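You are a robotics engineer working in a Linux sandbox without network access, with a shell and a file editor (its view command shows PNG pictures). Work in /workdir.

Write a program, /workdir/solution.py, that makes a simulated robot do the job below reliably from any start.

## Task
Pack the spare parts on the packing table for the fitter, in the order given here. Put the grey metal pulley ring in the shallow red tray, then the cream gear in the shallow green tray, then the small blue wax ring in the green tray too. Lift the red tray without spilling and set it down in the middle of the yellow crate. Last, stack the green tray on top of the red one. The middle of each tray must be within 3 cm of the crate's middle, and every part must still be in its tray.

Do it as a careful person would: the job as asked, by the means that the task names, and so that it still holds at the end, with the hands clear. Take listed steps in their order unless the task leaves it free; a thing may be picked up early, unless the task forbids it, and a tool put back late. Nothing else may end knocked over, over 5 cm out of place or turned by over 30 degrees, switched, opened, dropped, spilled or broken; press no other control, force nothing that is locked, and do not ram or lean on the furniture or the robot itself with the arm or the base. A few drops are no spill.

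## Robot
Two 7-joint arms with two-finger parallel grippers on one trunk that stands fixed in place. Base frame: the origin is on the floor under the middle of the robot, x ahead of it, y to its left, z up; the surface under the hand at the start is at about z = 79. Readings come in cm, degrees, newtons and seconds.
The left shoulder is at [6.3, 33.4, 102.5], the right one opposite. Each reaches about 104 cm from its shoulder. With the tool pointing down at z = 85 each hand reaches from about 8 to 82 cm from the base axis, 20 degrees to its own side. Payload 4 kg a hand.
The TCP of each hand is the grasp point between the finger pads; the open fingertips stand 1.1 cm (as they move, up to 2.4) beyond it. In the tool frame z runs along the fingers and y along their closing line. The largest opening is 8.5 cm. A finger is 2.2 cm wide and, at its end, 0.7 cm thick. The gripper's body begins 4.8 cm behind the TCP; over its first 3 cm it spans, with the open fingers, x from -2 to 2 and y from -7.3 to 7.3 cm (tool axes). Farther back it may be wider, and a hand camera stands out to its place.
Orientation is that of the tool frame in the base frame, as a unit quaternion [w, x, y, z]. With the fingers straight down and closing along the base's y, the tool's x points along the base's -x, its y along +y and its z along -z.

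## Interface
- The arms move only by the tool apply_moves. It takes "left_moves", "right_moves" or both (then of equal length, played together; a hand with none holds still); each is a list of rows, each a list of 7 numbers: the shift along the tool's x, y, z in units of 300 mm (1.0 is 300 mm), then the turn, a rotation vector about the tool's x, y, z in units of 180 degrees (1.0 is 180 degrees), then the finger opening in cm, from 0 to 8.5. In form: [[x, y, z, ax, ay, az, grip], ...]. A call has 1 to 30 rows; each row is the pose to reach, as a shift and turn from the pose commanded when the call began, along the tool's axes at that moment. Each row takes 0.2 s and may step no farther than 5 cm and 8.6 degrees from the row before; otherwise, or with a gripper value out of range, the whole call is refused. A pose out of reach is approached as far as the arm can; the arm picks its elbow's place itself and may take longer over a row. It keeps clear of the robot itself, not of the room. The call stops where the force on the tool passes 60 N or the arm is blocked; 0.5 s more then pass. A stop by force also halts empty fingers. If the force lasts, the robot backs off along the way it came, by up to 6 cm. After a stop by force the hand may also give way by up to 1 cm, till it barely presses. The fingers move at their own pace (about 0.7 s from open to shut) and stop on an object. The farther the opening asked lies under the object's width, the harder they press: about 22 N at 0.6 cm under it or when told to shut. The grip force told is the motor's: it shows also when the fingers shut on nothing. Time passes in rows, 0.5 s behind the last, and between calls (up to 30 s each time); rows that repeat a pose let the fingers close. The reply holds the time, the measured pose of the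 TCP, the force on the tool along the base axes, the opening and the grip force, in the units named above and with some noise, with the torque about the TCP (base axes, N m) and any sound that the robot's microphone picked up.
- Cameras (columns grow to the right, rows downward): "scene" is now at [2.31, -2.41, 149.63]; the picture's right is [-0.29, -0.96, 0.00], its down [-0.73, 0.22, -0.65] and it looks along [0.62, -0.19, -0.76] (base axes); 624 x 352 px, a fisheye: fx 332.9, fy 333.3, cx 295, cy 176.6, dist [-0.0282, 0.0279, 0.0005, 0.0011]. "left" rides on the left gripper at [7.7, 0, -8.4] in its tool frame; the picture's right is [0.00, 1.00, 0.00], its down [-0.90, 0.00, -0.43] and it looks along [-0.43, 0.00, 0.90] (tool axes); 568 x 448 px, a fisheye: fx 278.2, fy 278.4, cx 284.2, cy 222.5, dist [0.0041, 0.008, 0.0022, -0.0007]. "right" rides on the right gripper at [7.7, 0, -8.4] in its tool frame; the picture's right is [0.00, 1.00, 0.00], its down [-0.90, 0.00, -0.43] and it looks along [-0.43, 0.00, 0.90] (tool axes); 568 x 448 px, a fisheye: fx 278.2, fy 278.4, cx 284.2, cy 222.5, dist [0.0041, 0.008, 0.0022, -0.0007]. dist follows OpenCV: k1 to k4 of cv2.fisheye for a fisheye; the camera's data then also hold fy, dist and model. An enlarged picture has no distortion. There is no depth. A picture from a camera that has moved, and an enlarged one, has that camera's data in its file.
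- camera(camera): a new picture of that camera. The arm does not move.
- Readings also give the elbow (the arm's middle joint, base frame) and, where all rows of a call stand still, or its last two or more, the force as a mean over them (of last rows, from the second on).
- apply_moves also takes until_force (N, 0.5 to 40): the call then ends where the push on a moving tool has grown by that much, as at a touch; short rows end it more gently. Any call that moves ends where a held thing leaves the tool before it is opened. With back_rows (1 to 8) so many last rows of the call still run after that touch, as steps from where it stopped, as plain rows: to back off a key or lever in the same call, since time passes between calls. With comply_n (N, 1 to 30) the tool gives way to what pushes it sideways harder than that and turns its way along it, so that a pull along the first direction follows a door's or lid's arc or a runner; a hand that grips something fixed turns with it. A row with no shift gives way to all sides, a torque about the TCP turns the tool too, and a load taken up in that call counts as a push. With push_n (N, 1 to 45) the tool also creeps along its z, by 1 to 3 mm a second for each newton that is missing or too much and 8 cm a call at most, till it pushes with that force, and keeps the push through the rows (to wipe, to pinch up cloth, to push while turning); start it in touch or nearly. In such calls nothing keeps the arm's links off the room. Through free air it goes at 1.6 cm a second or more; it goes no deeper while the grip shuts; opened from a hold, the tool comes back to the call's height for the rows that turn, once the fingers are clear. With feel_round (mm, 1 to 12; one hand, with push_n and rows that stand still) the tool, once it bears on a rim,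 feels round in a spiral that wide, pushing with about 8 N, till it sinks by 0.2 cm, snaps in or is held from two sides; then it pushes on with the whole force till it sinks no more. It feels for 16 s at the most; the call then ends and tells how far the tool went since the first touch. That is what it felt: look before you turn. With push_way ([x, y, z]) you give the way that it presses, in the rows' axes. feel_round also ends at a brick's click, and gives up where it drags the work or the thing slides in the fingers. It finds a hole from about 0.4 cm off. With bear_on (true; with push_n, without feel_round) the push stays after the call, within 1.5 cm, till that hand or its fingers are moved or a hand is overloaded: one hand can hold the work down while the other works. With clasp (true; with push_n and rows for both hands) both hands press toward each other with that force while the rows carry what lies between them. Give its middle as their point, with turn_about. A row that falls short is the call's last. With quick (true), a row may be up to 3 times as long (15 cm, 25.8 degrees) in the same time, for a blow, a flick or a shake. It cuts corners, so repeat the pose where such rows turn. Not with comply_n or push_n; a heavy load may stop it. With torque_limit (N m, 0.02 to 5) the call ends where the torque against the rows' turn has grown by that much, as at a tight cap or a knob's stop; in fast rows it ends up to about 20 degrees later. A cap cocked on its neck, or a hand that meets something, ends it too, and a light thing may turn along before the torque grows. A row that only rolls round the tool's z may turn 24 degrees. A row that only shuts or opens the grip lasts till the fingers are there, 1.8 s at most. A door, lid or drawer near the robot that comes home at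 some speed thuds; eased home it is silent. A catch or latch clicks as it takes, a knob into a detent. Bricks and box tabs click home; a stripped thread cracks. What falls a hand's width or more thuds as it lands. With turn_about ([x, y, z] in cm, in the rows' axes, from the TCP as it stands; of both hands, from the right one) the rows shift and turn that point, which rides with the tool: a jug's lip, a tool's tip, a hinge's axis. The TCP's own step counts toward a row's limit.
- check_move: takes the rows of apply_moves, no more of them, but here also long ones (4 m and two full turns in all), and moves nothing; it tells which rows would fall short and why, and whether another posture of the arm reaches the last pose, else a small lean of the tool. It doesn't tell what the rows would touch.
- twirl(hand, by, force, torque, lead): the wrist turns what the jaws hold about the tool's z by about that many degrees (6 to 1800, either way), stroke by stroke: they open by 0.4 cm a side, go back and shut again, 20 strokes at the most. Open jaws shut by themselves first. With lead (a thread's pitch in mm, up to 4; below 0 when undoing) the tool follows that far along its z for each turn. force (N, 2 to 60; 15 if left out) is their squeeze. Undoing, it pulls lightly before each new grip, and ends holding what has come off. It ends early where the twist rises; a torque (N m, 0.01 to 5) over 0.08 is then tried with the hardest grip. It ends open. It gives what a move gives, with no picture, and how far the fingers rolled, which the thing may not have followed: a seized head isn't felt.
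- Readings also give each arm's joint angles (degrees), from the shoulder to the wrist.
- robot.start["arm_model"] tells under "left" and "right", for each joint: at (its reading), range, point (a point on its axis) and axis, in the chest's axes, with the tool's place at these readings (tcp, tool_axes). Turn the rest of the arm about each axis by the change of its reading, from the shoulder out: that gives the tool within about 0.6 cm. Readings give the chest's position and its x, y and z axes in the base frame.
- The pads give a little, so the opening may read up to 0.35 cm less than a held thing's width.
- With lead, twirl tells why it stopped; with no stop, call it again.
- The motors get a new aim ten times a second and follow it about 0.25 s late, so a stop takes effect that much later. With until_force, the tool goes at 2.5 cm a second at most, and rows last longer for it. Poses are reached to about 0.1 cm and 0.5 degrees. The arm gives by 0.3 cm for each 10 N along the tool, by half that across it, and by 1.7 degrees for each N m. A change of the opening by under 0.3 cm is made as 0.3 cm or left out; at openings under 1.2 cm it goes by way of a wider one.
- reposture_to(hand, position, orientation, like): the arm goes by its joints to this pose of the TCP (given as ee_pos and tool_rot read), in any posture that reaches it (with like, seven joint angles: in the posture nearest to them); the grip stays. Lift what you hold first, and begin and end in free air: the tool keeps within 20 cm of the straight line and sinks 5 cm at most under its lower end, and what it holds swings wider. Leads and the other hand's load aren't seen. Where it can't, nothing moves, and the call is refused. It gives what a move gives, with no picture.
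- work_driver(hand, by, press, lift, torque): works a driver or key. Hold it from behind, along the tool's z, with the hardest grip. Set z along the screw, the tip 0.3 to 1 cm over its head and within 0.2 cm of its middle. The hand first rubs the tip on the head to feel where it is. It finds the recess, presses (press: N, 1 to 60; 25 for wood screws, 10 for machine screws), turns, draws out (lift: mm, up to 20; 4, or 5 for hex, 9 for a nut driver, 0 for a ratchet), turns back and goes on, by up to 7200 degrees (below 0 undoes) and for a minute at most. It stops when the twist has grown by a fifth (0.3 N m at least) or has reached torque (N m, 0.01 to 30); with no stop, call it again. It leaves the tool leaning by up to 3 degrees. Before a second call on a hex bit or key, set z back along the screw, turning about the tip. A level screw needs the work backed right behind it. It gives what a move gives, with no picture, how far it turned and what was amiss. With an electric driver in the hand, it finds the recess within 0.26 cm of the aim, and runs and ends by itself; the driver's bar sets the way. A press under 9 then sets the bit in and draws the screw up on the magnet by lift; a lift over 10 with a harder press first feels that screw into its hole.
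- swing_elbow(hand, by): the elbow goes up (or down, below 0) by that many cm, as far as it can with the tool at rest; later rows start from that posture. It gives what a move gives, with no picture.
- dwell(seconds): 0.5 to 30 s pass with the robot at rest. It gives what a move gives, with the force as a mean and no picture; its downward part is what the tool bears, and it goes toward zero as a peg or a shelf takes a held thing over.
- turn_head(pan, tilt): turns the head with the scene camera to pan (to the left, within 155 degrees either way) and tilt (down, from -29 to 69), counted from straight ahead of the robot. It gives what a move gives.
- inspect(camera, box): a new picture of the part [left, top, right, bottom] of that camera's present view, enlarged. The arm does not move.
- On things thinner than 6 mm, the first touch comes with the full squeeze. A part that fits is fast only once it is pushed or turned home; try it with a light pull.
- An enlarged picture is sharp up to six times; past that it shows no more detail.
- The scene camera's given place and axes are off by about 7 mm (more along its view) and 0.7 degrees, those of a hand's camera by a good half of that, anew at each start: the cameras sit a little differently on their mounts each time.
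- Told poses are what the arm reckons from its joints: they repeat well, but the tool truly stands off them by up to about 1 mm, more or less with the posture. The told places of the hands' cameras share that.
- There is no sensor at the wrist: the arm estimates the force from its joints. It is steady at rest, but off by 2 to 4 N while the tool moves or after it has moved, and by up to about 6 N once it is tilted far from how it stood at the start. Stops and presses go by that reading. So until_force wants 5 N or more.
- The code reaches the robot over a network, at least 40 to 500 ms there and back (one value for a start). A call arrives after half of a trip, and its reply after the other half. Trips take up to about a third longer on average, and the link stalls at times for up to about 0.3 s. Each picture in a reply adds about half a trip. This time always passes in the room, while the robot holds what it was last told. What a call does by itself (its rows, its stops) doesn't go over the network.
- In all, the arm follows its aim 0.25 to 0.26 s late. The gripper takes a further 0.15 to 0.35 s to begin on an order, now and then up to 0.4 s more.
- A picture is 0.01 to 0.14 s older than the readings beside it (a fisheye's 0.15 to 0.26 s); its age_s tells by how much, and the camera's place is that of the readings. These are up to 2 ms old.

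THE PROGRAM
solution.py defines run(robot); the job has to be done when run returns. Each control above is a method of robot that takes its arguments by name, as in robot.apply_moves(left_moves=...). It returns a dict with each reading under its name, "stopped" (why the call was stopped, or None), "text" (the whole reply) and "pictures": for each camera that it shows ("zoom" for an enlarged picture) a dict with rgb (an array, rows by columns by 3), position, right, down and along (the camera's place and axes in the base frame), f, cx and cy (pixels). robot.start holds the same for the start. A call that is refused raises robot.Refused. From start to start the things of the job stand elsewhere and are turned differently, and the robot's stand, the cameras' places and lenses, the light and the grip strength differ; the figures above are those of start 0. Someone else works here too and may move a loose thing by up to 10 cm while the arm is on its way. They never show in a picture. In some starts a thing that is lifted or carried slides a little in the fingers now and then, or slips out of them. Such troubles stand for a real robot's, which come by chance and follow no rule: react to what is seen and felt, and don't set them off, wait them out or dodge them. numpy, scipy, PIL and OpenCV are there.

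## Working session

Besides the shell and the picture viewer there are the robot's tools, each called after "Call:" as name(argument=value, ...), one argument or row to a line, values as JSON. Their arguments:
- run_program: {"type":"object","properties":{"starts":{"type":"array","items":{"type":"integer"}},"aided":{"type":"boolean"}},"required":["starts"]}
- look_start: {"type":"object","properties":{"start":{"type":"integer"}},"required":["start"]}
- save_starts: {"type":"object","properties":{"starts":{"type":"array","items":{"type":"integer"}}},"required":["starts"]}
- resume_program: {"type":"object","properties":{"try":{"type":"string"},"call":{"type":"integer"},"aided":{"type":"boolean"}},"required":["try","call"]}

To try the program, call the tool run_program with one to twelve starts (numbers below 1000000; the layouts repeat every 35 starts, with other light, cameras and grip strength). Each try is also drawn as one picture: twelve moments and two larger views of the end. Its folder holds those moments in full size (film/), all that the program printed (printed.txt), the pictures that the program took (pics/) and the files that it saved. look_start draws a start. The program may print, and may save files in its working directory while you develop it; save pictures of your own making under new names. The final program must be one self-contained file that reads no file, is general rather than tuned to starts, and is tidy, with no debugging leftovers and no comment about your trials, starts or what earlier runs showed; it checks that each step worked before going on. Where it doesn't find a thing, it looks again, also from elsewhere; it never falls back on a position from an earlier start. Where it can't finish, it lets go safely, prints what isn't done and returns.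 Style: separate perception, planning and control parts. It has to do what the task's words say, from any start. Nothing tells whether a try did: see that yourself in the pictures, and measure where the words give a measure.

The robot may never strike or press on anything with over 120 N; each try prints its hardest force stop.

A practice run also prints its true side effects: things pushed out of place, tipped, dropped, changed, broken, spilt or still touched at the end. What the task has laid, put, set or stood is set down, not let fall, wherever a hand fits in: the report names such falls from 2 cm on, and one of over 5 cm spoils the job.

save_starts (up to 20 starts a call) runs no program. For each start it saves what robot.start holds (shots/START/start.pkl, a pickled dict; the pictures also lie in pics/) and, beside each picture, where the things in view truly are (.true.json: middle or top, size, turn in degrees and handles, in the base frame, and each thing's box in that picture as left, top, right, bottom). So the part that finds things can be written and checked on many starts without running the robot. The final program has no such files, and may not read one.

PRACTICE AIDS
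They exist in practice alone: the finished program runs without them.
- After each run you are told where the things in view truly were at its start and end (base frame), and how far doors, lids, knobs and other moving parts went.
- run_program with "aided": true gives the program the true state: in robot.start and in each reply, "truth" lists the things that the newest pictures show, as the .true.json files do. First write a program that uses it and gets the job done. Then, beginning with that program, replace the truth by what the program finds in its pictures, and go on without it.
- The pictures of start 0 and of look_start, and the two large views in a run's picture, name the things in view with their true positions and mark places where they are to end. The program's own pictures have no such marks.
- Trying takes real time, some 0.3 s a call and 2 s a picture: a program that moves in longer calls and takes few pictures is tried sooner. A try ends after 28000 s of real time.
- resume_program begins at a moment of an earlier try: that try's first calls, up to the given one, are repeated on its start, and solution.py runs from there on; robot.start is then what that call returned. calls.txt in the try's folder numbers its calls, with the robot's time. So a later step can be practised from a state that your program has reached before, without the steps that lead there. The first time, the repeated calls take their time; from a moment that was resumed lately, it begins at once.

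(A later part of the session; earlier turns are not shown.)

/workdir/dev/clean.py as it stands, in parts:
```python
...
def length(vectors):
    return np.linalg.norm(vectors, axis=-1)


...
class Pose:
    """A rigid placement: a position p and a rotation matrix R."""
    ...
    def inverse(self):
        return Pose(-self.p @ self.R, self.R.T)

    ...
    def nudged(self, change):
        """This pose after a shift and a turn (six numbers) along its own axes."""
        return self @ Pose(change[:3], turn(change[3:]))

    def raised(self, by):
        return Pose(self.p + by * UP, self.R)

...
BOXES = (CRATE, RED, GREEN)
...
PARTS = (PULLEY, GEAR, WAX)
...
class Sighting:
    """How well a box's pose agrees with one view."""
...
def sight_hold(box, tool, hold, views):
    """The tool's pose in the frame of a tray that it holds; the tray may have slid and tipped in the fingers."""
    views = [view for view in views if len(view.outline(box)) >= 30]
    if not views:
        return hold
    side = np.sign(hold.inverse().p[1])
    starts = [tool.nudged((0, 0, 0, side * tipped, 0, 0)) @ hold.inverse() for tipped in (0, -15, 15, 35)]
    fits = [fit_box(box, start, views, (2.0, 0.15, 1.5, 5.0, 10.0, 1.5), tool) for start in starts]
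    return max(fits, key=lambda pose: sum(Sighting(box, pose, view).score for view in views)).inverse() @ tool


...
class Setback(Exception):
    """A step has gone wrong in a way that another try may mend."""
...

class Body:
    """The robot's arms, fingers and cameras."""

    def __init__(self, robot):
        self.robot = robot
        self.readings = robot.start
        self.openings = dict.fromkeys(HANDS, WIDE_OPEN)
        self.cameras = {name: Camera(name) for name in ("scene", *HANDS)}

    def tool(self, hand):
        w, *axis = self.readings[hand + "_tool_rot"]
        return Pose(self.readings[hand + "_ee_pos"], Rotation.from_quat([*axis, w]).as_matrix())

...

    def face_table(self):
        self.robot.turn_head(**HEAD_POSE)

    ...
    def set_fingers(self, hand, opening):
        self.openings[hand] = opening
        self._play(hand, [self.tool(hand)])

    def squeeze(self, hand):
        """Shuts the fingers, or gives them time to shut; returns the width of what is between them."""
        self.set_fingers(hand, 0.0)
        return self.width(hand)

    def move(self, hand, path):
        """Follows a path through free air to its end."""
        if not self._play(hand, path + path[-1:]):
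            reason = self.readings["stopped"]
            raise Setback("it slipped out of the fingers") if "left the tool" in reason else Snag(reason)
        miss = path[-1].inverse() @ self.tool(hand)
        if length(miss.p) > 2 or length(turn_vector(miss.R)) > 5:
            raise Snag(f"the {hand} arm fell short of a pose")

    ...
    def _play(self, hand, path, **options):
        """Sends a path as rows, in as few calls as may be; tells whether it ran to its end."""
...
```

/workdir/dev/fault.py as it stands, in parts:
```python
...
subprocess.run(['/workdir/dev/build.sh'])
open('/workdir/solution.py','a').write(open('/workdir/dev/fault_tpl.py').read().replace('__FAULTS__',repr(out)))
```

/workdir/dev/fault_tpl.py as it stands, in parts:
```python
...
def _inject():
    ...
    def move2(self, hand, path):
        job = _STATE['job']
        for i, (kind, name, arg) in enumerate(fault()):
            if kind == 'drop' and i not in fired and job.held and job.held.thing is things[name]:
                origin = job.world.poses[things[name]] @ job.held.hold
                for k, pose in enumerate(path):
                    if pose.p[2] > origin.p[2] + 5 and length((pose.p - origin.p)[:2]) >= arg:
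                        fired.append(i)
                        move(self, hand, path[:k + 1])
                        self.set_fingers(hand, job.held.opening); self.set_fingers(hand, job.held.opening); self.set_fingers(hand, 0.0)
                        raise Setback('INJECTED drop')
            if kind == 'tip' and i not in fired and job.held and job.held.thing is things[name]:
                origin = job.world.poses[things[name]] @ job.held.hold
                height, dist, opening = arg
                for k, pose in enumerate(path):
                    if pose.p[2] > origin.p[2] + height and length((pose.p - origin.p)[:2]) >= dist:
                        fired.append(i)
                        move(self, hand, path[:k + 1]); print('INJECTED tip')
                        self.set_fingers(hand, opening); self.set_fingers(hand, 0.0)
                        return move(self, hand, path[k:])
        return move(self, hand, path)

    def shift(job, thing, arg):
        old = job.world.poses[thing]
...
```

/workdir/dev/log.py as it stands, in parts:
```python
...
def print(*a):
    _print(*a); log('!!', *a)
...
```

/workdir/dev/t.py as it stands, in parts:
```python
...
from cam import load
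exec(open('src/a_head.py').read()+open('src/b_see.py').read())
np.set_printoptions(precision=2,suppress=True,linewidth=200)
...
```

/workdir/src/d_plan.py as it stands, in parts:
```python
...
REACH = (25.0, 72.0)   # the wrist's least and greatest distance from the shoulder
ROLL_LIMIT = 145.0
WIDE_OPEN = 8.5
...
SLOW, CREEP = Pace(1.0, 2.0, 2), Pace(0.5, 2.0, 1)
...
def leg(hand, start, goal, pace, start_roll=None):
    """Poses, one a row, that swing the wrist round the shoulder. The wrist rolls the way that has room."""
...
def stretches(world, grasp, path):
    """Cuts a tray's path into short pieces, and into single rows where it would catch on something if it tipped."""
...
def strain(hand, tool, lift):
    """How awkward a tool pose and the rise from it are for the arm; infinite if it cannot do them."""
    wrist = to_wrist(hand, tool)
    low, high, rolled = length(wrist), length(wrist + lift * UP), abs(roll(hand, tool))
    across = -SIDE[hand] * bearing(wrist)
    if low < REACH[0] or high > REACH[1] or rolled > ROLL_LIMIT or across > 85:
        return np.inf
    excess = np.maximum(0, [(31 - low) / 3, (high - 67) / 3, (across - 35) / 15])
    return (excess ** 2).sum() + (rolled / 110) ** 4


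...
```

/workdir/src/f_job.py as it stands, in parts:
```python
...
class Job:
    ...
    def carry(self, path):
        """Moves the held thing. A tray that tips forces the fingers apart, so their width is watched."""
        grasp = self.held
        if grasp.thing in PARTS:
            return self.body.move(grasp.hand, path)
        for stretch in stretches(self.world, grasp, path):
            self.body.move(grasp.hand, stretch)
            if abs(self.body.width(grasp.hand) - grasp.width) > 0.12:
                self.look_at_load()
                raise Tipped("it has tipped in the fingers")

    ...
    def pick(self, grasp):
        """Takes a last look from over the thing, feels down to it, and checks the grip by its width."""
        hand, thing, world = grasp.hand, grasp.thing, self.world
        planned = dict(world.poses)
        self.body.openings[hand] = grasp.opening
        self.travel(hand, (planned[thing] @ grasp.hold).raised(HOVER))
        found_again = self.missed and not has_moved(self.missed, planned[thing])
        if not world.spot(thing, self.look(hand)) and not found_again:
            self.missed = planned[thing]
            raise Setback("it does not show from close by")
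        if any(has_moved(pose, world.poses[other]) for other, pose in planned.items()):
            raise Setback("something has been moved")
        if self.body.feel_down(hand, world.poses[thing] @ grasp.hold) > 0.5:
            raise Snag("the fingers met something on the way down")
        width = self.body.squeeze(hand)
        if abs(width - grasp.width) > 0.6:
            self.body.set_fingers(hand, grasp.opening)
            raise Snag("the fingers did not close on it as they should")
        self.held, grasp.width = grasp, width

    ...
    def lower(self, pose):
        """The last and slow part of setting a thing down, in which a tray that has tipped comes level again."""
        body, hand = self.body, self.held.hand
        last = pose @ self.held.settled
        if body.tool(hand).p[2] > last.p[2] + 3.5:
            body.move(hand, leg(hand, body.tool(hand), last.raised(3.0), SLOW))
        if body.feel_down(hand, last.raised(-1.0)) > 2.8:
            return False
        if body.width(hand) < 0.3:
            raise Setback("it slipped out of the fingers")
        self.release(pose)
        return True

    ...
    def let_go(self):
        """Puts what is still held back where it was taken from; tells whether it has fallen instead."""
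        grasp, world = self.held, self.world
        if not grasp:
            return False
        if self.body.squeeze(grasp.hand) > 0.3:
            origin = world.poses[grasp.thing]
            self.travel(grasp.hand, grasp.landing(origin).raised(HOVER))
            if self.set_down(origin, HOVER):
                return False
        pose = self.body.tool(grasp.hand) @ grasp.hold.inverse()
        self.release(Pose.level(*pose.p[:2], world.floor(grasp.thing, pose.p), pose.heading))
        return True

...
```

```bash
cd /workdir; sed -n '/plan red tray/,$p' runs/023_start19/dev.txt | grep -v "sight " | sed -E 's/ q \[[^]]*\]//; s/roll -?[0-9]+ \(model -?[0-9]+\) //' | awk '!/rows 2 ->/ || (++n % 6 == 0) || /STOP/' | cut -c1-250 | head -120
```

```text
     plan red tray: left at [49.1 39.4 82.3] h180 tilt0 open 3.0 room 10.3 clutter 7230 cpu 0.0
#70 t146.4 L rows 10 -> [49.08 39.36 87.3 ] h180 tilt0 w 3.05 gf 0 F [-0.1, -1.2, 0.8]   
#71 camera {'camera': 'left'}
     spot red tray by left: [49.16 49.57 79.  ] h90.0 tilt0.0 ERR [ 0.06 -0.03  0.05] yaw 0.0 truetilt 0  cpu 0.0
#72 t149.9 L rows 12 G -> [49.14 39.42 82.28] h180 tilt0 w 3.05 gf 0 F [-0.1, -0.2, 0.0]   
#73 t151.3 L rows 1 -> [49.13 39.42 82.28] h180 tilt0 w 1.15 gf 22 F [-0.2, -0.1, 0.2]   
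#74 t152.9 L rows 5 -> [49.1  39.39 85.46] h180 tilt0 w 1.20 gf 22 F [0.2, 0.1, -2.2]   HELD [ -0.02 -10.2    1.8 ] tilt 1
#75 t154.4 L rows 4 -> [49.21 39.44 87.95] h180 tilt0 w 1.20 gf 22 F [0.0, -0.8, -2.2]   HELD [ -0.03 -10.15   1.79] tilt 1
!! INJECTED tip
#76 t155.9 L rows 1 -> [49.16 39.49 88.  ] h180 tilt0 w 1.61 gf 0 F [0.6, -0.3, 1.3]   HELD [-0.08 -9.38  7.34] tilt 0
#77 t157.1 L rows 1 -> [49.16 39.49 87.99] h180 tilt0 w 0.00 gf 18 F [0.5, -0.4, 1.3]   HELD [-0.08 -9.38  7.33] tilt 0
#78 t158.3 L rows 3 -> [49.15 39.42 88.55] h180 tilt1 w 0.00 gf 18 F [1.0, 0.1, 0.1]   HELD [-0.07 -9.39  7.96] tilt 0
#79 camera {'camera': 'left'}
#80 camera {'camera': 'scene'}
     in hand red tray: shift [0.02 0.81 5.98] turn [-1.54  0.21 -0.03] tilt 0.9 ERR [ 0.09 -0.04  0.16] yaw -0.1 truetilt 0 scores [(0.97, [15, 11, 14, 22]), (0.67, [16, 13, 7, 1])]
#81 t161.0 L rows 5 -> [49.1  39.42 91.66] h180 tilt0 w 0.00 gf 18 F [0.1, -0.8, 0.0]   HELD [-0.04 -9.41 11.02] tilt 0
#82 t162.7 L rows 4 -> [49.13 39.43 94.23] h180 tilt0 w 0.00 gf 18 F [-0.2, 0.4, -0.4]   HELD [-0.08 -9.42 13.57] tilt 0
!! INJECTED tip
#83 t163.9 L rows 1 -> [49.12 39.42 94.23] h180 tilt1 w 1.61 gf 0 F [-0.1, 0.6, 0.2]   HELD [-0.07 -9.32 13.64] tilt 0
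#84 t165.2 L rows 1 -> [49.13 39.42 94.23] h180 tilt1 w 0.00 gf 18 F [-0.1, 0.6, 0.2]   HELD [-0.08 -9.32 13.64] tilt 0
#85 t166.6 L rows 3 -> [49.15 39.38 94.75] h180 tilt0 w 0.00 gf 18 F [0.2, 0.9, -0.5]   HELD [ 0.02 -9.46 14.09] tilt 0
#86 t169.0 L rows 9 -> [ 49.46  38.23 101.98] h175 tilt0 w 0.00 gf 17 F [-0.9, 0.0, 0.0]   HELD [ -1.23 -10.47  21.35] tilt 0
#87 t171.4 L rows 9 -> [ 51.22  28.38 101.93] h132 tilt1 w 0.00 gf 18 F [-0.4, 0.8, 0.6]   HELD [-16.56 -11.99  21.41] tilt 0
#88 t172.7 L rows 3 -> [ 51.28  25.79 101.89] h122 tilt1 w 0.00 gf 17 F [0.3, 1.1, -0.7]   HELD [-20.69  -9.91  21.49] tilt 0
#94 t179.0 L rows 2 -> [ 50.68  17.69 101.97] h90 tilt1 w 0.00 gf 18 F [-0.2, -1.0, -0.5]   HELD [-31.06   1.95  21.45] tilt 0
#100 t185.1 L rows 2 -> [ 48.58   9.98 101.92] h60 tilt2 w 0.00 gf 18 F [0.5, 0.4, -0.1]   HELD [-33.89  19.67  20.73] tilt 0
#102 camera {'camera': 'left'}
#103 camera {'camera': 'scene'}
     in hand red tray: shift [-5.54 -0.   -2.15] turn [-3.78 56.52 -0.22] tilt 56.3 ERR [  6.43 -45.04  18.73] yaw 59.9 truetilt 0 scores [(1.0, [3, 0, 2, 0]), (1.0, [12, 0, 0, 0])]
     spot yellow crate by left: [50.27  3.   79.  ] h148.4 tilt0.0 ERR [-0.03  0.    0.  ] yaw 0.4 truetilt 0  cpu 0.0
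#104 t188.7 L rows 4 -> [49.27  8.78 99.05] h59 tilt11 w 0.00 gf 18 F [0.5, -0.1, -0.3]   HELD [-30.36  21.46  23.76] tilt 0
#109 t193.8 L rows 2 -> [47.5   7.2  95.78] h59 tilt37 w 0.00 gf 18 F [-0.5, 1.3, 2.0]   HELD [-20.98  20.34  33.39] tilt 0
#115 t200.0 L rows 2 -> [41.58  5.53 95.97] h60 tilt57 w 0.00 gf 18 F [-0.8, 0.5, 0.6]   HELD [-10.44  15.5   42.68] tilt 0
#121 t206.6 L rows 4 -> [41.86  6.48 86.14] h60 tilt56 w 0.00 gf 18 F [-3.0, -1.2, 7.1]   HELD [-18.67  14.98  36.17] tilt 0
#122 t207.8 L rows 10 G -> [41.93  6.53 86.15] h60 tilt56 w 0.00 gf 18 F [-1.4, 0.6, 2.4] STOP  HELD [-18.61  15.21  36.04] tilt 0
!! The red tray: it cannot be put in its place as it is held.
#123 t208.6 L rows 1 -> [41.93  6.51 86.14] h60 tilt56 w 0.00 gf 18 F [-1.0, 0.6, 2.6]   HELD [-18.62  15.22  36.05] tilt 0
#124 t210.0 L rows 1 -> [41.92  6.51 86.14] h60 tilt56 w 3.00 gf 0 F [-1.2, 0.7, 2.4]   
#125 t214.9 L rows 21 -> [48.76  4.48 99.92] h146 tilt0 w 3.00 gf 0 F [-0.6, -0.3, 1.1]   
#126 camera {'camera': 'left'}
     spot red tray by left: NOT SEEN  cpu 0.0
#127 t220.6 L rows 23 -> [ 27.96  52.02 105.97] h-135 tilt0 w 3.00 gf 0 F [0.0, -0.9, -0.6]   
#128 t222.7 L rows 0 -> [ 27.95  52.01 105.99] h-135 tilt0 w 3.00 gf 0 F [0.2, -0.3, -0.2]   
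#129 camera {'camera': 'scene'}
     spot red tray by scene: [50.93 50.4  76.86] h91.6 tilt3.6 ERR [ 1.92  1.43 -2.1 ] yaw 1.6 truetilt 0  cpu 0.1
#130 t226.4 L rows 13 -> [49.12 49.76 97.34] h-159 tilt0 w 3.00 gf 0 F [1.4, -0.6, -0.1]   
#131 camera {'camera': 'left'}
     spot red tray by left: [49.14 48.88 79.  ] h90.0 tilt0.0 ERR [ 0.04 -0.02  0.05] yaw -0.0 truetilt 0  cpu 0.0
     spot pulley ring by left: [49.13 49.42 79.4 ] h-0.0 tilt0.0 ERR [-0.07 -0.08  0.  ] truetilt 0 [0.82, 0.82, 0.82, 0.8] cpu 0.2
     plan red tray: left at [49.14 59.08 82.3 ] h180 tilt0 open 3.0 room 28.2 clutter 7336 cpu 0.0
#132 t229.6 L rows 10 -> [49.05 59.04 87.32] h-180 tilt0 w 3.00 gf 0 F [0.0, -0.8, 0.3]   
#133 camera {'camera': 'left'}
     spot red tray by left: [49.17 48.92 79.  ] h89.9 tilt0.0 ERR [0.07 0.02 0.05] yaw -0.1 truetilt 0  cpu 0.0
#134 t232.9 L rows 12 G -> [49.17 59.18 82.31] h180 tilt0 w 3.00 gf 0 F [-0.7, 0.0, -0.1]   
#135 t234.3 L rows 1 -> [49.18 59.18 82.33] h180 tilt0 w 1.15 gf 22 F [-0.5, -0.2, 0.5]   
#136 t236.1 L rows 5 -> [49.26 59.11 85.48] h180 tilt0 w 1.20 gf 22 F [1.0, 0.5, -2.5]   HELD [-0.02 10.11  1.88] tilt 2
#137 t237.7 L rows 5 -> [49.18 59.25 88.58] h180 tilt0 w 1.20 gf 21 F [0.0, -0.6, -3.1]   HELD [-0.04 10.15  1.88] tilt 2
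#138 t239.3 L rows 5 -> [49.12 59.21 91.68] h180 tilt1 w 1.20 gf 22 F [-0.2, -0.8, -4.0]   HELD [-0.08 10.19  1.88] tilt 1
#139 t240.9 L rows 5 -> [49.17 59.17 94.8 ] h180 tilt0 w 1.20 gf 22 F [1.8, 0.3, -2.7]   HELD [-0.03 10.16  1.94] tilt 1
#140 t243.4 L rows 9 -> [53.12 53.88 95.74] h165 tilt0 w 1.20 gf 22 F [0.0, 0.6, -2.1]   HELD [-0.03 10.12  1.84] tilt 2
#141 t245.4 L rows 7 -> [58.81 41.73 95.87] h136 tilt0 w 1.20 gf 22 F [0.5, 0.4, -2.5]   HELD [-0.09 10.13  1.91] tilt 2
#142 t246.5 L rows 2 -> [59.58 39.49 95.77] h131 tilt0 w 1.20 gf 21 F [0.8, -0.2, -1.7]   HELD [-0.04 10.18  1.88] tilt 2
#148 t252.8 L rows 2 -> [61.54 25.58 95.68] h102 tilt0 w 1.20 gf 22 F [-0.1, 0.3, -2.9]   HELD [-0.05 10.15  1.91] tilt 2
#154 t258.9 L rows 2 -> [59.8  11.02 95.84] h73 tilt0 w 1.20 gf 22 F [-0.1, -0.6, -0.9]   HELD [-0.02 10.16  1.89] tilt 2
#159 camera {'camera': 'left'}
#160 camera {'camera': 'scene'}
     in hand red tray: shift [-0.01 -0.02 -0.35] turn [1.88 2.4  0.06] tilt 2.9 ERR [-0.03 -0.12  0.47] yaw 0.3 truetilt 2 scores [(0.93, [13, 4, 10, 13]), (0.94, [0, 12, 19, 20])]
     spot yellow crate by left: NOT SEEN  cpu 0.0
     spot yellow crate by scene: [49.09  2.76 79.  ] h149.6 tilt0.0 ERR [0.19 0.26 0.  ] yaw 0.6 truetilt 0  cpu 0.1
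#162 t266.1 L rows 2 -> [57.74  1.78 95.71] h59 tilt1 w 1.20 gf 22 F [-0.1, -0.9, -2.3]   HELD [-0.05 10.12  1.89] tilt 1
#164 t268.3 L rows 3 -> [57.85 -2.34 95.42] h60 tilt3 w 1.20 gf 21 F [0.7, -0.1, -1.4]   HELD [-0.04 10.14  1.97] tilt 2
#165 t270.3 L rows 7 -> [57.89 -2.38 85.38] h60 tilt3 w 1.20 gf 21 F [0.2, -0.6, -1.2]   HELD [-0.06 10.2   1.92] tilt 2
#166 t272.8 L rows 10 G -> [57.94 -2.38 82.73] h60 tilt3 w 1.20 gf 22 F [-0.9, 1.0, -1.5] STOP  HELD [ 0.04 10.18  1.9 ] tilt 0
#167 t274.3 L rows 1 -> [57.83 -2.31 82.74] h60 tilt3 w 3.00 gf 0 F [-0.4, 0.2, -0.4]   
#168 t278.9 L rows 20 -> [47.53  3.94 99.91] h145 tilt0 w 3.00 gf 0 F [-0.2, -0.8, -0.4]   
#169 camera {'camera': 'left'}
     spot red tray by left: [49.01  2.89 79.4 ] h149.7 tilt0.0 ERR [-0.09 -0.01  0.05] yaw -0.3 truetilt 0  cpu 0.1
     spot pulley ring by left: [49.4   2.55 79.8 ] h-0.0 tilt0.0 ERR [-0.1   0.05  0.  ] truetilt 0 [0.86, 0.84, 0.86, 0.8] cpu 0.2
#170 t284.7 L rows 23 -> [ 27.99  52.01 106.13] h-135 tilt0 w 3.00 gf 0 F [0.1, 0.2, 0.2]   
#171 t287.6 R rows 11 -> [ 41.79 -40.38  99.47] h168 tilt0 w 6.24 gf 0 F [-1.9, -0.4, -0.7]   
#172 camera {'camera': 'right'}
     spot green tray by right: [ 43.78 -40.75  79.  ] h89.9 tilt0.0 ERR [-0.02 -0.05  0.05] yaw -0.1 truetilt 0  cpu 0.1
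     spot gear by right: [ 43.81 -43.79  79.4 ] h-0.0 tilt0.0 ERR [ 0.01 -0.09  0.  ] truetilt 0 [0.9, 0.88, 0.88, 0.89] cpu 0.1
     spot wax ring by right: [ 43.76 -36.89  79.4 ] h-0.0 tilt0.0 ERR [-0.04 -0.09  0.  ] truetilt 0 [0.92, 0.93, 0.92, 0.95] cpu 0.1
     plan green tray: right at [ 43.76 -50.95  82.3 ] h180 tilt0 open 3.0 room 24.8 clutter 7338 cpu 0.0
#173 t291.0 R rows 10 -> [ 43.81 -51.04  87.35] h180 tilt0 w 3.05 gf 0 F [-0.6, -2.3, 1.3]   
#174 camera {'camera': 'right'}
     spot green tray by right: [ 43.81 -40.81  79.  ] h89.9 tilt0.0 ERR [ 0.01 -0.11  0.05] yaw -0.1 truetilt 0  cpu 0.0
#175 t294.3 R rows 12 G -> [ 43.76 -51.04  82.32] h-180 tilt0 w 3.05 gf 0 F [-0.9, -1.3, -1.1]   
#176 t295.7 R rows 1 -> [ 43.75 -51.04  82.33] h-180 tilt0 w 1.15 gf 22 F [-0.9, -1.6, -0.5]   
#177 t297.4 R rows 5 -> [ 43.81 -50.99  85.41] h-180 tilt0 w 1.15 gf 22 F [-0.6, 0.4, -1.2]   HELD [  0.   -10.2    1.77] tilt 1
#178 t299.0 R rows 5 -> [ 43.72 -51.05  88.59] h-180 tilt0 w 1.15 gf 22 F [-1.5, -0.5, -2.4]   HELD [  0.09 -10.24   1.83] tilt 1
#179 t300.6 R rows 5 -> [ 43.78 -51.09  91.69] h-180 tilt0 w 1.15 gf 21 F [-0.8, 1.3, -1.0]   HELD [  0.03 -10.18   1.73] tilt 1
#180 t302.2 R rows 5 -> [ 43.72 -50.99  94.85] h-180 tilt0 w 1.15 gf 22 F [-2.6, -1.7, -2.5]   HELD [ -0.01 -10.18   1.79] tilt 1
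#181 t304.7 R rows 9 -> [ 47.49 -46.11  95.84] h-172 tilt1 w 1.15 gf 22 F [-0.7, -0.4, -2.0]   HELD [  0.05 -10.19   1.82] tilt 1
#182 t306.3 R rows 5 -> [ 51.31 -38.62  95.78] h-161 tilt0 w 1.15 gf 22 F [-0.9, -0.4, -1.9]   HELD [ -0.01 -10.17   1.79] tilt 1
!! INJECTED tip
#184 t308.8 R rows 1 -> [ 52.15 -36.59  95.78] h-158 tilt0 w 1.61 gf 0 F [-1.6, -0.5, -0.9]   HELD [ 0.46 -9.4  15.13] tilt 0
#185 t310.3 R rows 1 -> [ 52.15 -36.58  95.78] h-158 tilt0 w 0.00 gf 17 F [-1.5, -0.6, -1.0]   HELD [ 0.45 -9.39 15.13] tilt 0
#187 camera {'camera': 'right'}
#188 camera {'camera': 'scene'}
     in hand green tray: shift [ 0.42  0.84 13.51] turn [ 0.16 -0.25  0.33] tilt 0.3 ERR [ 0.03 -0.15  0.01] yaw 0.5 truetilt 0 scores [(0.94, [16, 16, 17, 21]), (0.99, [15, 16, 22, 21])]
#191 t315.3 R rows 2 -> [ 52.16 -36.5  100.3 ] h-158 tilt0 w 0.00 gf 18 F [-2.1, -2.3, 0.5]   HELD [ 0.48 -9.48 19.56] tilt 0
#197 t321.5 R rows 2 -> [ 52.16 -36.52 109.26] h-158 tilt0 w 0.00 gf 18 F [0.7, -0.1, -0.3]   HELD [ 0.49 -9.53 28.52] tilt 0
#203 t327.8 R rows 2 -> [ 54.14 -25.46 109.25] h-144 tilt0 w 0.00 gf 18 F [-2.5, -1.8, -1.0]   HELD [-5.4  -1.2  28.54] tilt 0
#209 t334.0 R rows 2 -> [ 53.02 -11.02 109.27] h-128 tilt0 w 0.00 gf 18 F [0.8, -2.1, 1.4]   HELD [-15.44   7.07  28.6 ] tilt 0
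#214 camera {'camera': 'right'}
#215 camera {'camera': 'scene'}
     in hand green tray: shift [-7.59  0.01  1.47] turn [ 31.33 103.46  -1.55] tilt 72.2 ERR [-8.14 32.13 34.58] yaw -80.1 truetilt 0 scores [(1.0, [1, 0, 1, 0]), (1.0, [0, 3, 10, 0])]
     spot red tray by right: [49.1   2.77 79.4 ] h149.8 tilt0.0 ERR [ 0.   -0.13  0.05] yaw -0.2 truetilt 0  cpu 0.1
#216 t341.1 R rows 5 -> [ 47.48  -6.88 103.13] h-113 tilt13 w 0.00 gf 18 F [-0.7, -0.1, 1.3]   HELD [-12.88   9.36  26.11] tilt 0
#218 t343.2 R rows 2 -> [46.2  -8.88 99.85] h-109 tilt22 w 0.00 gf 18 F [-2.0, 0.2, -0.6]   HELD [-8.24  8.78 24.09] tilt 0
#224 t349.3 R rows 2 -> [ 45.81 -13.46  94.33] h-95 tilt49 w 0.00 gf 18 F [-1.9, -2.7, 1.4]   HELD [ 1.13  4.34 19.4 ] tilt 0
#230 t355.6 R rows 2 -> [ 49.01 -12.61  92.85] h-82 tilt75 w 0.00 gf 18 F [-4.1, 0.4, 2.1]   HELD [ 7.97 -2.32 17.42] tilt 0
#235 t360.8 R rows 2 -> [51.5  -7.52 94.83] h-73 tilt88 w 0.00 gf 18 F [-3.7, -0.1, 1.1] STOP ['the right wrist leant on something, up to 66 N', 'hardest press of base, trunk or arm so far: 64 N', 'stops so far: 1', 'stopped in row 2 (right hand): th
!! The green tray: stopped in row 2 (right hand): the arm was blocked (hand on something outside); the commanded pose is now the measured one.
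#236 t361.6 R rows 1 -> [51.5  -7.52 94.84] h-72 tilt88 w 0.00 gf 18 F [-3.7, 0.0, 1.1]  ['the right wrist leant on something, up to 5 N', 'hardest press of base, trunk or arm so far: 64 N', 'stops so far: 1'] HELD [14.1  -9.27 18.01] tilt 0
#237 t363.0 R rows 1 -> [51.5  -7.52 94.81] h-73 tilt88 w 3.00 gf 0 F [-3.7, -0.1, 1.1]  ['the right wrist leant on something, up to 7 N', 'hardest press of base, trunk or arm so far: 64 N', 'stops so far: 1'] 
#238 t368.4 R rows 24 -> [35.86 -6.53 99.84] h-139 tilt0 w 3.00 gf 0 F [-1.2, -1.2, 1.4]  ['the right wrist leant on something, up to 7 N', 'hardest press of base, trunk or arm so far: 64 N', 'stops so far: 1'] 
#239 camera {'camera': 'right'}
```

```bash
cd /workdir; python3 - <<'E'
import glob,re,ast,numpy as np
n=bad=0
for f in sorted(glob.glob('runs/01[4-9]*/dev.txt')+glob.glob('runs/02*/dev.txt')):
    for l in open(f):
        m=re.search(r'in hand .*ERR \[([^\]]*)\].*scores (\[.*\])',l)
        if m:
            s=ast.literal_eval(m[2]); e=np.linalg.norm(np.array(m[1].split(),float)); n+=1
            ok=any(sc>0.45 and sum(se)>=10 and min(max(se[:2]),max(se[2:]))>=5 for sc,se in s)
            if not ok or e>1: print(f.split('/')[1],'pinned' if ok else 'untrusted','err %.1f'%e,s)
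print(n)
E
python3 - <<'E'
import os; os.chdir('/workdir')
def sub(p,a,b):
    s=open(p).read(); assert s.count(a)==1,(p,a,s.count(a)); open(p,'w').write(s.replace(a,b))
S,P,C,J='src/b_see.py','src/d_plan.py','src/e_control.py','src/f_job.py'
sub(S,'''    return max(fits, key=lambda pose: sum(Sighting(box, pose, view).score for view in views)).inverse() @ tool
''','''    best = max(fits, key=lambda pose: sum(Sighting(box, pose, view).score for view in views))
    return best.inverse() @ tool if any(Sighting(box, best, view).pinned for view in views) else hold
''')
sub(P,'ROLL_LIMIT = 145.0','ROLL_LIMIT, LEAN_LIMIT = 145.0, 45.0')
sub(P,'rolled > ROLL_LIMIT or across > 85','rolled > ROLL_LIMIT or tool.tilt > LEAN_LIMIT or across > 85')
sub(C,'''    def face_table(self):''','''    def is_empty(self, hand):
        """Whether fingers that were told to shut have done so on nothing."""
        return self.width(hand) < 0.3

    def face_table(self):''')
sub(C,'''class Body:''','''class Slip(Setback):
    """The held thing has left the fingers."""

    def __init__(self):
        super().__init__("it slipped out of the fingers")


class Body:''')
sub(C,'raise Setback("it slipped out of the fingers") if','raise Slip() if')
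sub(C,'''        """Shuts the fingers, or gives them time to shut; returns the width of what is between them."""
        self.set_fingers(hand, 0.0)
        return self.width(hand)
''','''        """Shuts the fingers, or gives them time to shut."""
        self.set_fingers(hand, 0.0)
''')
sub(J,'''        width = self.body.squeeze(hand)
''','''        self.body.squeeze(hand)
        width = self.body.width(hand)
''')
sub(J,'''        if self.body.squeeze(grasp.hand) > 0.3:
''','''        self.body.squeeze(grasp.hand)
        if not self.body.is_empty(grasp.hand):
''')
sub(J,'''        if body.width(hand) < 0.3:
            raise Setback("it slipped out of the fingers")
''','''        if body.is_empty(hand):
            raise Slip()
''')
sub(J,'''        """Moves the held thing. A tray that tips forces the fingers apart, so their width is watched."""
        grasp = self.held
        if grasp.thing in PARTS:
            return self.body.move(grasp.hand, path)
        for stretch in stretches(self.world, grasp, path):
            self.body.move(grasp.hand, stretch)
            if abs(self.body.width(grasp.hand) - grasp.width) > 0.12:
''','''        """Moves the held thing and watches the fingers: they shut if it is lost, and a tray that tips parts them."""
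        grasp = self.held
        for stretch in stretches(self.world, grasp, path) if grasp.thing in BOXES else [path]:
            self.body.move(grasp.hand, stretch)
            if self.body.is_empty(grasp.hand):
                raise Slip()
            if grasp.thing in BOXES and abs(self.body.width(grasp.hand) - grasp.width) > 0.12:
''')

T='dev/fault_tpl.py'
s=open(T).read()
a=s.index("            if kind == 'tip'"); b=s.index("        return move(self, hand, path)\n\n    def shift")
s=s[:a]+'''            if kind in ('tip', 'lose') and i not in fired and job.held and job.held.thing is things[name]:
                origin = job.world.poses[things[name]] @ job.held.hold
                height, dist, angle, shallow = arg
                end = path[-1]
                if end.p[2] > origin.p[2] + height and length((end.p - origin.p)[:2]) >= dist:
                    fired.append(i); print('INJECTED', kind)
                    if kind == 'lose':
                        move(self, hand, path); self.set_fingers(hand, job.held.opening); self.set_fingers(hand, 0.0)
                        return
                    low = Pose((*end.p[:2], origin.p[2] + 0.05), end.R)
                    move(self, hand, leg(hand, self.tool(hand), low, SLOW))
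                    if shallow:
                        self.set_fingers(hand, 3.0); low = low.raised(shallow)
                        move(self, hand, leg(hand, self.tool(hand), low, SLOW)); self.set_fingers(hand, 0.0)
                    side = np.sign(job.held.hold.inverse().p[1])
                    n = 16
                    self._play(hand, [low.nudged((0, 0, 0, -side * angle * k / n, 0, 0)) for k in range(1, n + 1)])
                    self._play(hand, [Pose(low.p + (end.p - low.p) * k / n, low.R).nudged((0, 0, 0, -side * angle * (1 - k / n), 0, 0)) for k in range(1, n + 1)])
                    return
'''+s[b:]
open(T,'w').write(s)
E
python3 dev/fault.py "{202:[('tip','red',(11,0,36,0.8)),('tip','green',(8,0,24,0))], 34:[('tip','red',(8,0,24,0.3)),('tip','red',(11,0,36,0.8)),('lose','green',(2,0,0,0))], 19:[('lose','red',(2,0,0,0)),('tip','green',(11,0,36,0.8))], 33:[('tip','red',(5,0,16,0)),('lose','wax',(2,0,0,0))]}"; awk 'length>120' dev/clean.py
```

```text
023_start19 untrusted err 49.2 [(1.0, [3, 0, 2, 0]), (1.0, [12, 0, 0, 0])]
023_start19 untrusted err 47.9 [(1.0, [1, 0, 1, 0]), (1.0, [0, 3, 10, 0])]
023_start202 untrusted err 62.0 [(1.0, [1, 0, 0, 0]), (1.0, [0, 0, 13, 0])]
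023_start34 untrusted err 61.2 [(1.0, [1, 0, 1, 0]), (1.0, [4, 0, 0, 0])]
117
1591 solution.py
```

Call:
run_program(
  starts=[202,34,19,33],
  aided=true,
)

```text
start 202: the program ran to its end; ended at 303 s after 172 calls; force stops 0; side effects: none; picture: runs/024_start202/film.png
truly, at the start (base frame, cm): bare pulley middle [90.2, 24.2, 80.0], turned 48.0 degrees; failed sample tray top [61.7, 54.6, 79.4], turned -90.0 degrees; nylon change gear middle [83.0, -36.5, 80.1], turned 115.0 degrees; passed sample tray top [60.3, -49.6, 79.4], turned -90.0 degrees; wax ring middle [34.4, -38.8, 79.8], turned -82.0 degrees; failed sample tray middle [61.7, 54.6, 80.7], turned -90.0 degrees; steamed yarn crate top [44.3, 5.7, 79.4], turned -177.0 degrees; passed sample tray middle [60.3, -49.6, 80.7], turned -90.0 degrees; steamed yarn crate middle [44.3, 5.7, 84.0], turned -177.0 degrees
truly, at the end (base frame, cm): bare pulley middle [49.2, 5.8, 80.8], turned 12.0 degrees; failed sample tray top [44.2, 5.7, 79.8], turned -177.0 degrees; nylon change gear middle [41.8, 5.7, 84.4], turned 170.0 degrees; passed sample tray top [44.2, 5.8, 83.3], turned 3.0 degrees; wax ring middle [36.7, 5.2, 84.1], turned -10.0 degrees; failed sample tray middle [44.2, 5.7, 81.1], turned -177.0 degrees; steamed yarn crate top [44.3, 5.7, 79.4], turned -177.0 degrees; passed sample tray middle [44.2, 5.8, 84.6], turned 3.0 degrees
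FAULT [('tip', 'red', (11, 0, 36, 0.8)), ('tip', 'green', (8, 0, 24, 0))]
INJECTED tip
INJECTED tip
The green tray: it tipped as it was lifted.

start 34: the program ran to its end; ended at 353 s after 174 calls; force stops 0; side effects: none; picture: runs/024_start34/film.png
truly, at the start (base frame, cm): bare pulley middle [75.5, 29.7, 80.0], turned 90.0 degrees; failed sample tray top [36.7, 47.5, 79.4], turned -90.0 degrees; nylon change gear middle [75.9, -39.3, 80.1], turned 166.0 degrees; passed sample tray top [37.2, -43.4, 79.4], turned -90.0 degrees; wax ring middle [30.8, -18.1, 79.8], turned 167.0 degrees; failed sample tray middle [36.7, 47.5, 80.7], turned -90.0 degrees; steamed yarn crate top [53.8, 2.9, 79.4], turned 94.0 degrees; passed sample tray middle [37.2, -43.4, 80.7], turned -90.0 degrees; steamed yarn crate middle [53.8, 2.9, 84.0], turned 94.0 degrees
truly, at the end (base frame, cm): bare pulley middle [54.3, -0.6, 80.8], turned 107.0 degrees; failed sample tray top [54.0, 3.1, 79.8], turned -86.0 degrees; nylon change gear middle [54.1, 0.8, 84.4], turned 155.0 degrees; passed sample tray top [53.8, 3.2, 83.3], turned -86.0 degrees; wax ring middle [53.5, 7.4, 84.1], turned 141.0 degrees; failed sample tray middle [54.0, 3.1, 81.1], turned -86.0 degrees; steamed yarn crate top [53.8, 2.9, 79.4], turned 94.0 degrees; passed sample tray middle [53.8, 3.2, 84.6], turned -86.0 degrees
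FAULT [('tip', 'red', (8, 0, 24, 0.3)), ('tip', 'red', (11, 0, 36, 0.8)), ('lose', 'green', (2, 0, 0, 0))]
The pulley ring: it does not show from close by.
INJECTED tip
INJECTED tip
INJECTED lose
The green tray: it slipped out of the fingers.

start 19: the program ran to its end; ended at 286 s after 164 calls; force stops 0; side effects: none; picture: runs/024_start19/film.png
truly, at the start (base frame, cm): bare pulley middle [82.7, 39.0, 80.0], turned -180.0 degrees; failed sample tray top [49.1, 49.6, 79.4], turned -90.0 degrees; nylon change gear middle [67.0, -33.2, 80.1], turned 149.0 degrees; passed sample tray top [43.8, -40.7, 79.4], turned -90.0 degrees; wax ring middle [30.1, -25.6, 79.8], turned 134.0 degrees; failed sample tray middle [49.1, 49.6, 80.7], turned -90.0 degrees; steamed yarn crate top [50.3, 3.0, 79.4], turned 148.0 degrees; passed sample tray middle [43.8, -40.7, 80.7], turned -90.0 degrees; steamed yarn crate middle [50.3, 3.0, 84.0], turned 148.0 degrees
truly, at the end (base frame, cm): bare pulley middle [50.8, 3.0, 80.8], turned 59.0 degrees; failed sample tray top [50.5, 3.3, 79.8], turned 149.0 degrees; nylon change gear middle [51.3, 2.7, 84.4], turned -168.0 degrees; passed sample tray top [50.5, 3.3, 83.3], turned -31.0 degrees; wax ring middle [55.7, 0.0, 84.1], turned 149.0 degrees; failed sample tray middle [50.5, 3.3, 81.1], turned 149.0 degrees; steamed yarn crate top [50.3, 3.0, 79.4], turned 148.0 degrees; passed sample tray middle [50.5, 3.3, 84.6], turned -31.0 degrees
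FAULT [('lose', 'red', (2, 0, 0, 0)), ('tip', 'green', (11, 0, 36, 0.8))]
INJECTED lose
The red tray: it slipped out of the fingers.
INJECTED tip

start 33: the program ran to its end; ended at 283 s after 154 calls; force stops 0; side effects: none; picture: runs/024_start33/film.png
truly, at the start (base frame, cm): bare pulley middle [66.6, 44.3, 80.0], turned 131.0 degrees; failed sample tray top [47.9, 69.0, 79.4], turned -90.0 degrees; nylon change gear middle [42.5, -11.0, 80.1], turned -4.0 degrees; passed sample tray top [40.3, -31.1, 79.4], turned -90.0 degrees; wax ring middle [25.3, -21.5, 79.8], turned 79.0 degrees; failed sample tray middle [47.9, 69.0, 80.7], turned -90.0 degrees; steamed yarn crate top [46.3, 16.4, 79.4], turned 23.0 degrees; passed sample tray middle [40.3, -31.1, 80.7], turned -90.0 degrees; steamed yarn crate middle [46.3, 16.4, 84.0], turned 23.0 degrees; cartridge fuse middle [63.0, 54.9, 79.5], turned -90.0 degrees
truly, at the end (base frame, cm): bare pulley middle [46.5, 16.4, 80.8], turned 109.0 degrees; failed sample tray top [46.5, 16.5, 79.8], turned -157.0 degrees; nylon change gear middle [49.3, 17.5, 84.4], turned 63.0 degrees; passed sample tray top [46.5, 16.5, 83.3], turned 23.0 degrees; wax ring middle [42.8, 15.0, 84.1], turned -121.0 degrees; failed sample tray middle [46.5, 16.5, 81.1], turned -157.0 degrees; steamed yarn crate top [46.3, 16.4, 79.4], turned 23.0 degrees; passed sample tray middle [46.5, 16.5, 84.6], turned 23.0 degrees; cartridge fuse middle [63.0, 54.9, 79.5], turned -90.0 degrees
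FAULT [('tip', 'red', (5, 0, 16, 0)), ('lose', 'wax', (2, 0, 0, 0))]
INJECTED lose
The wax ring: it slipped out of the fingers.
INJECTED tip
```

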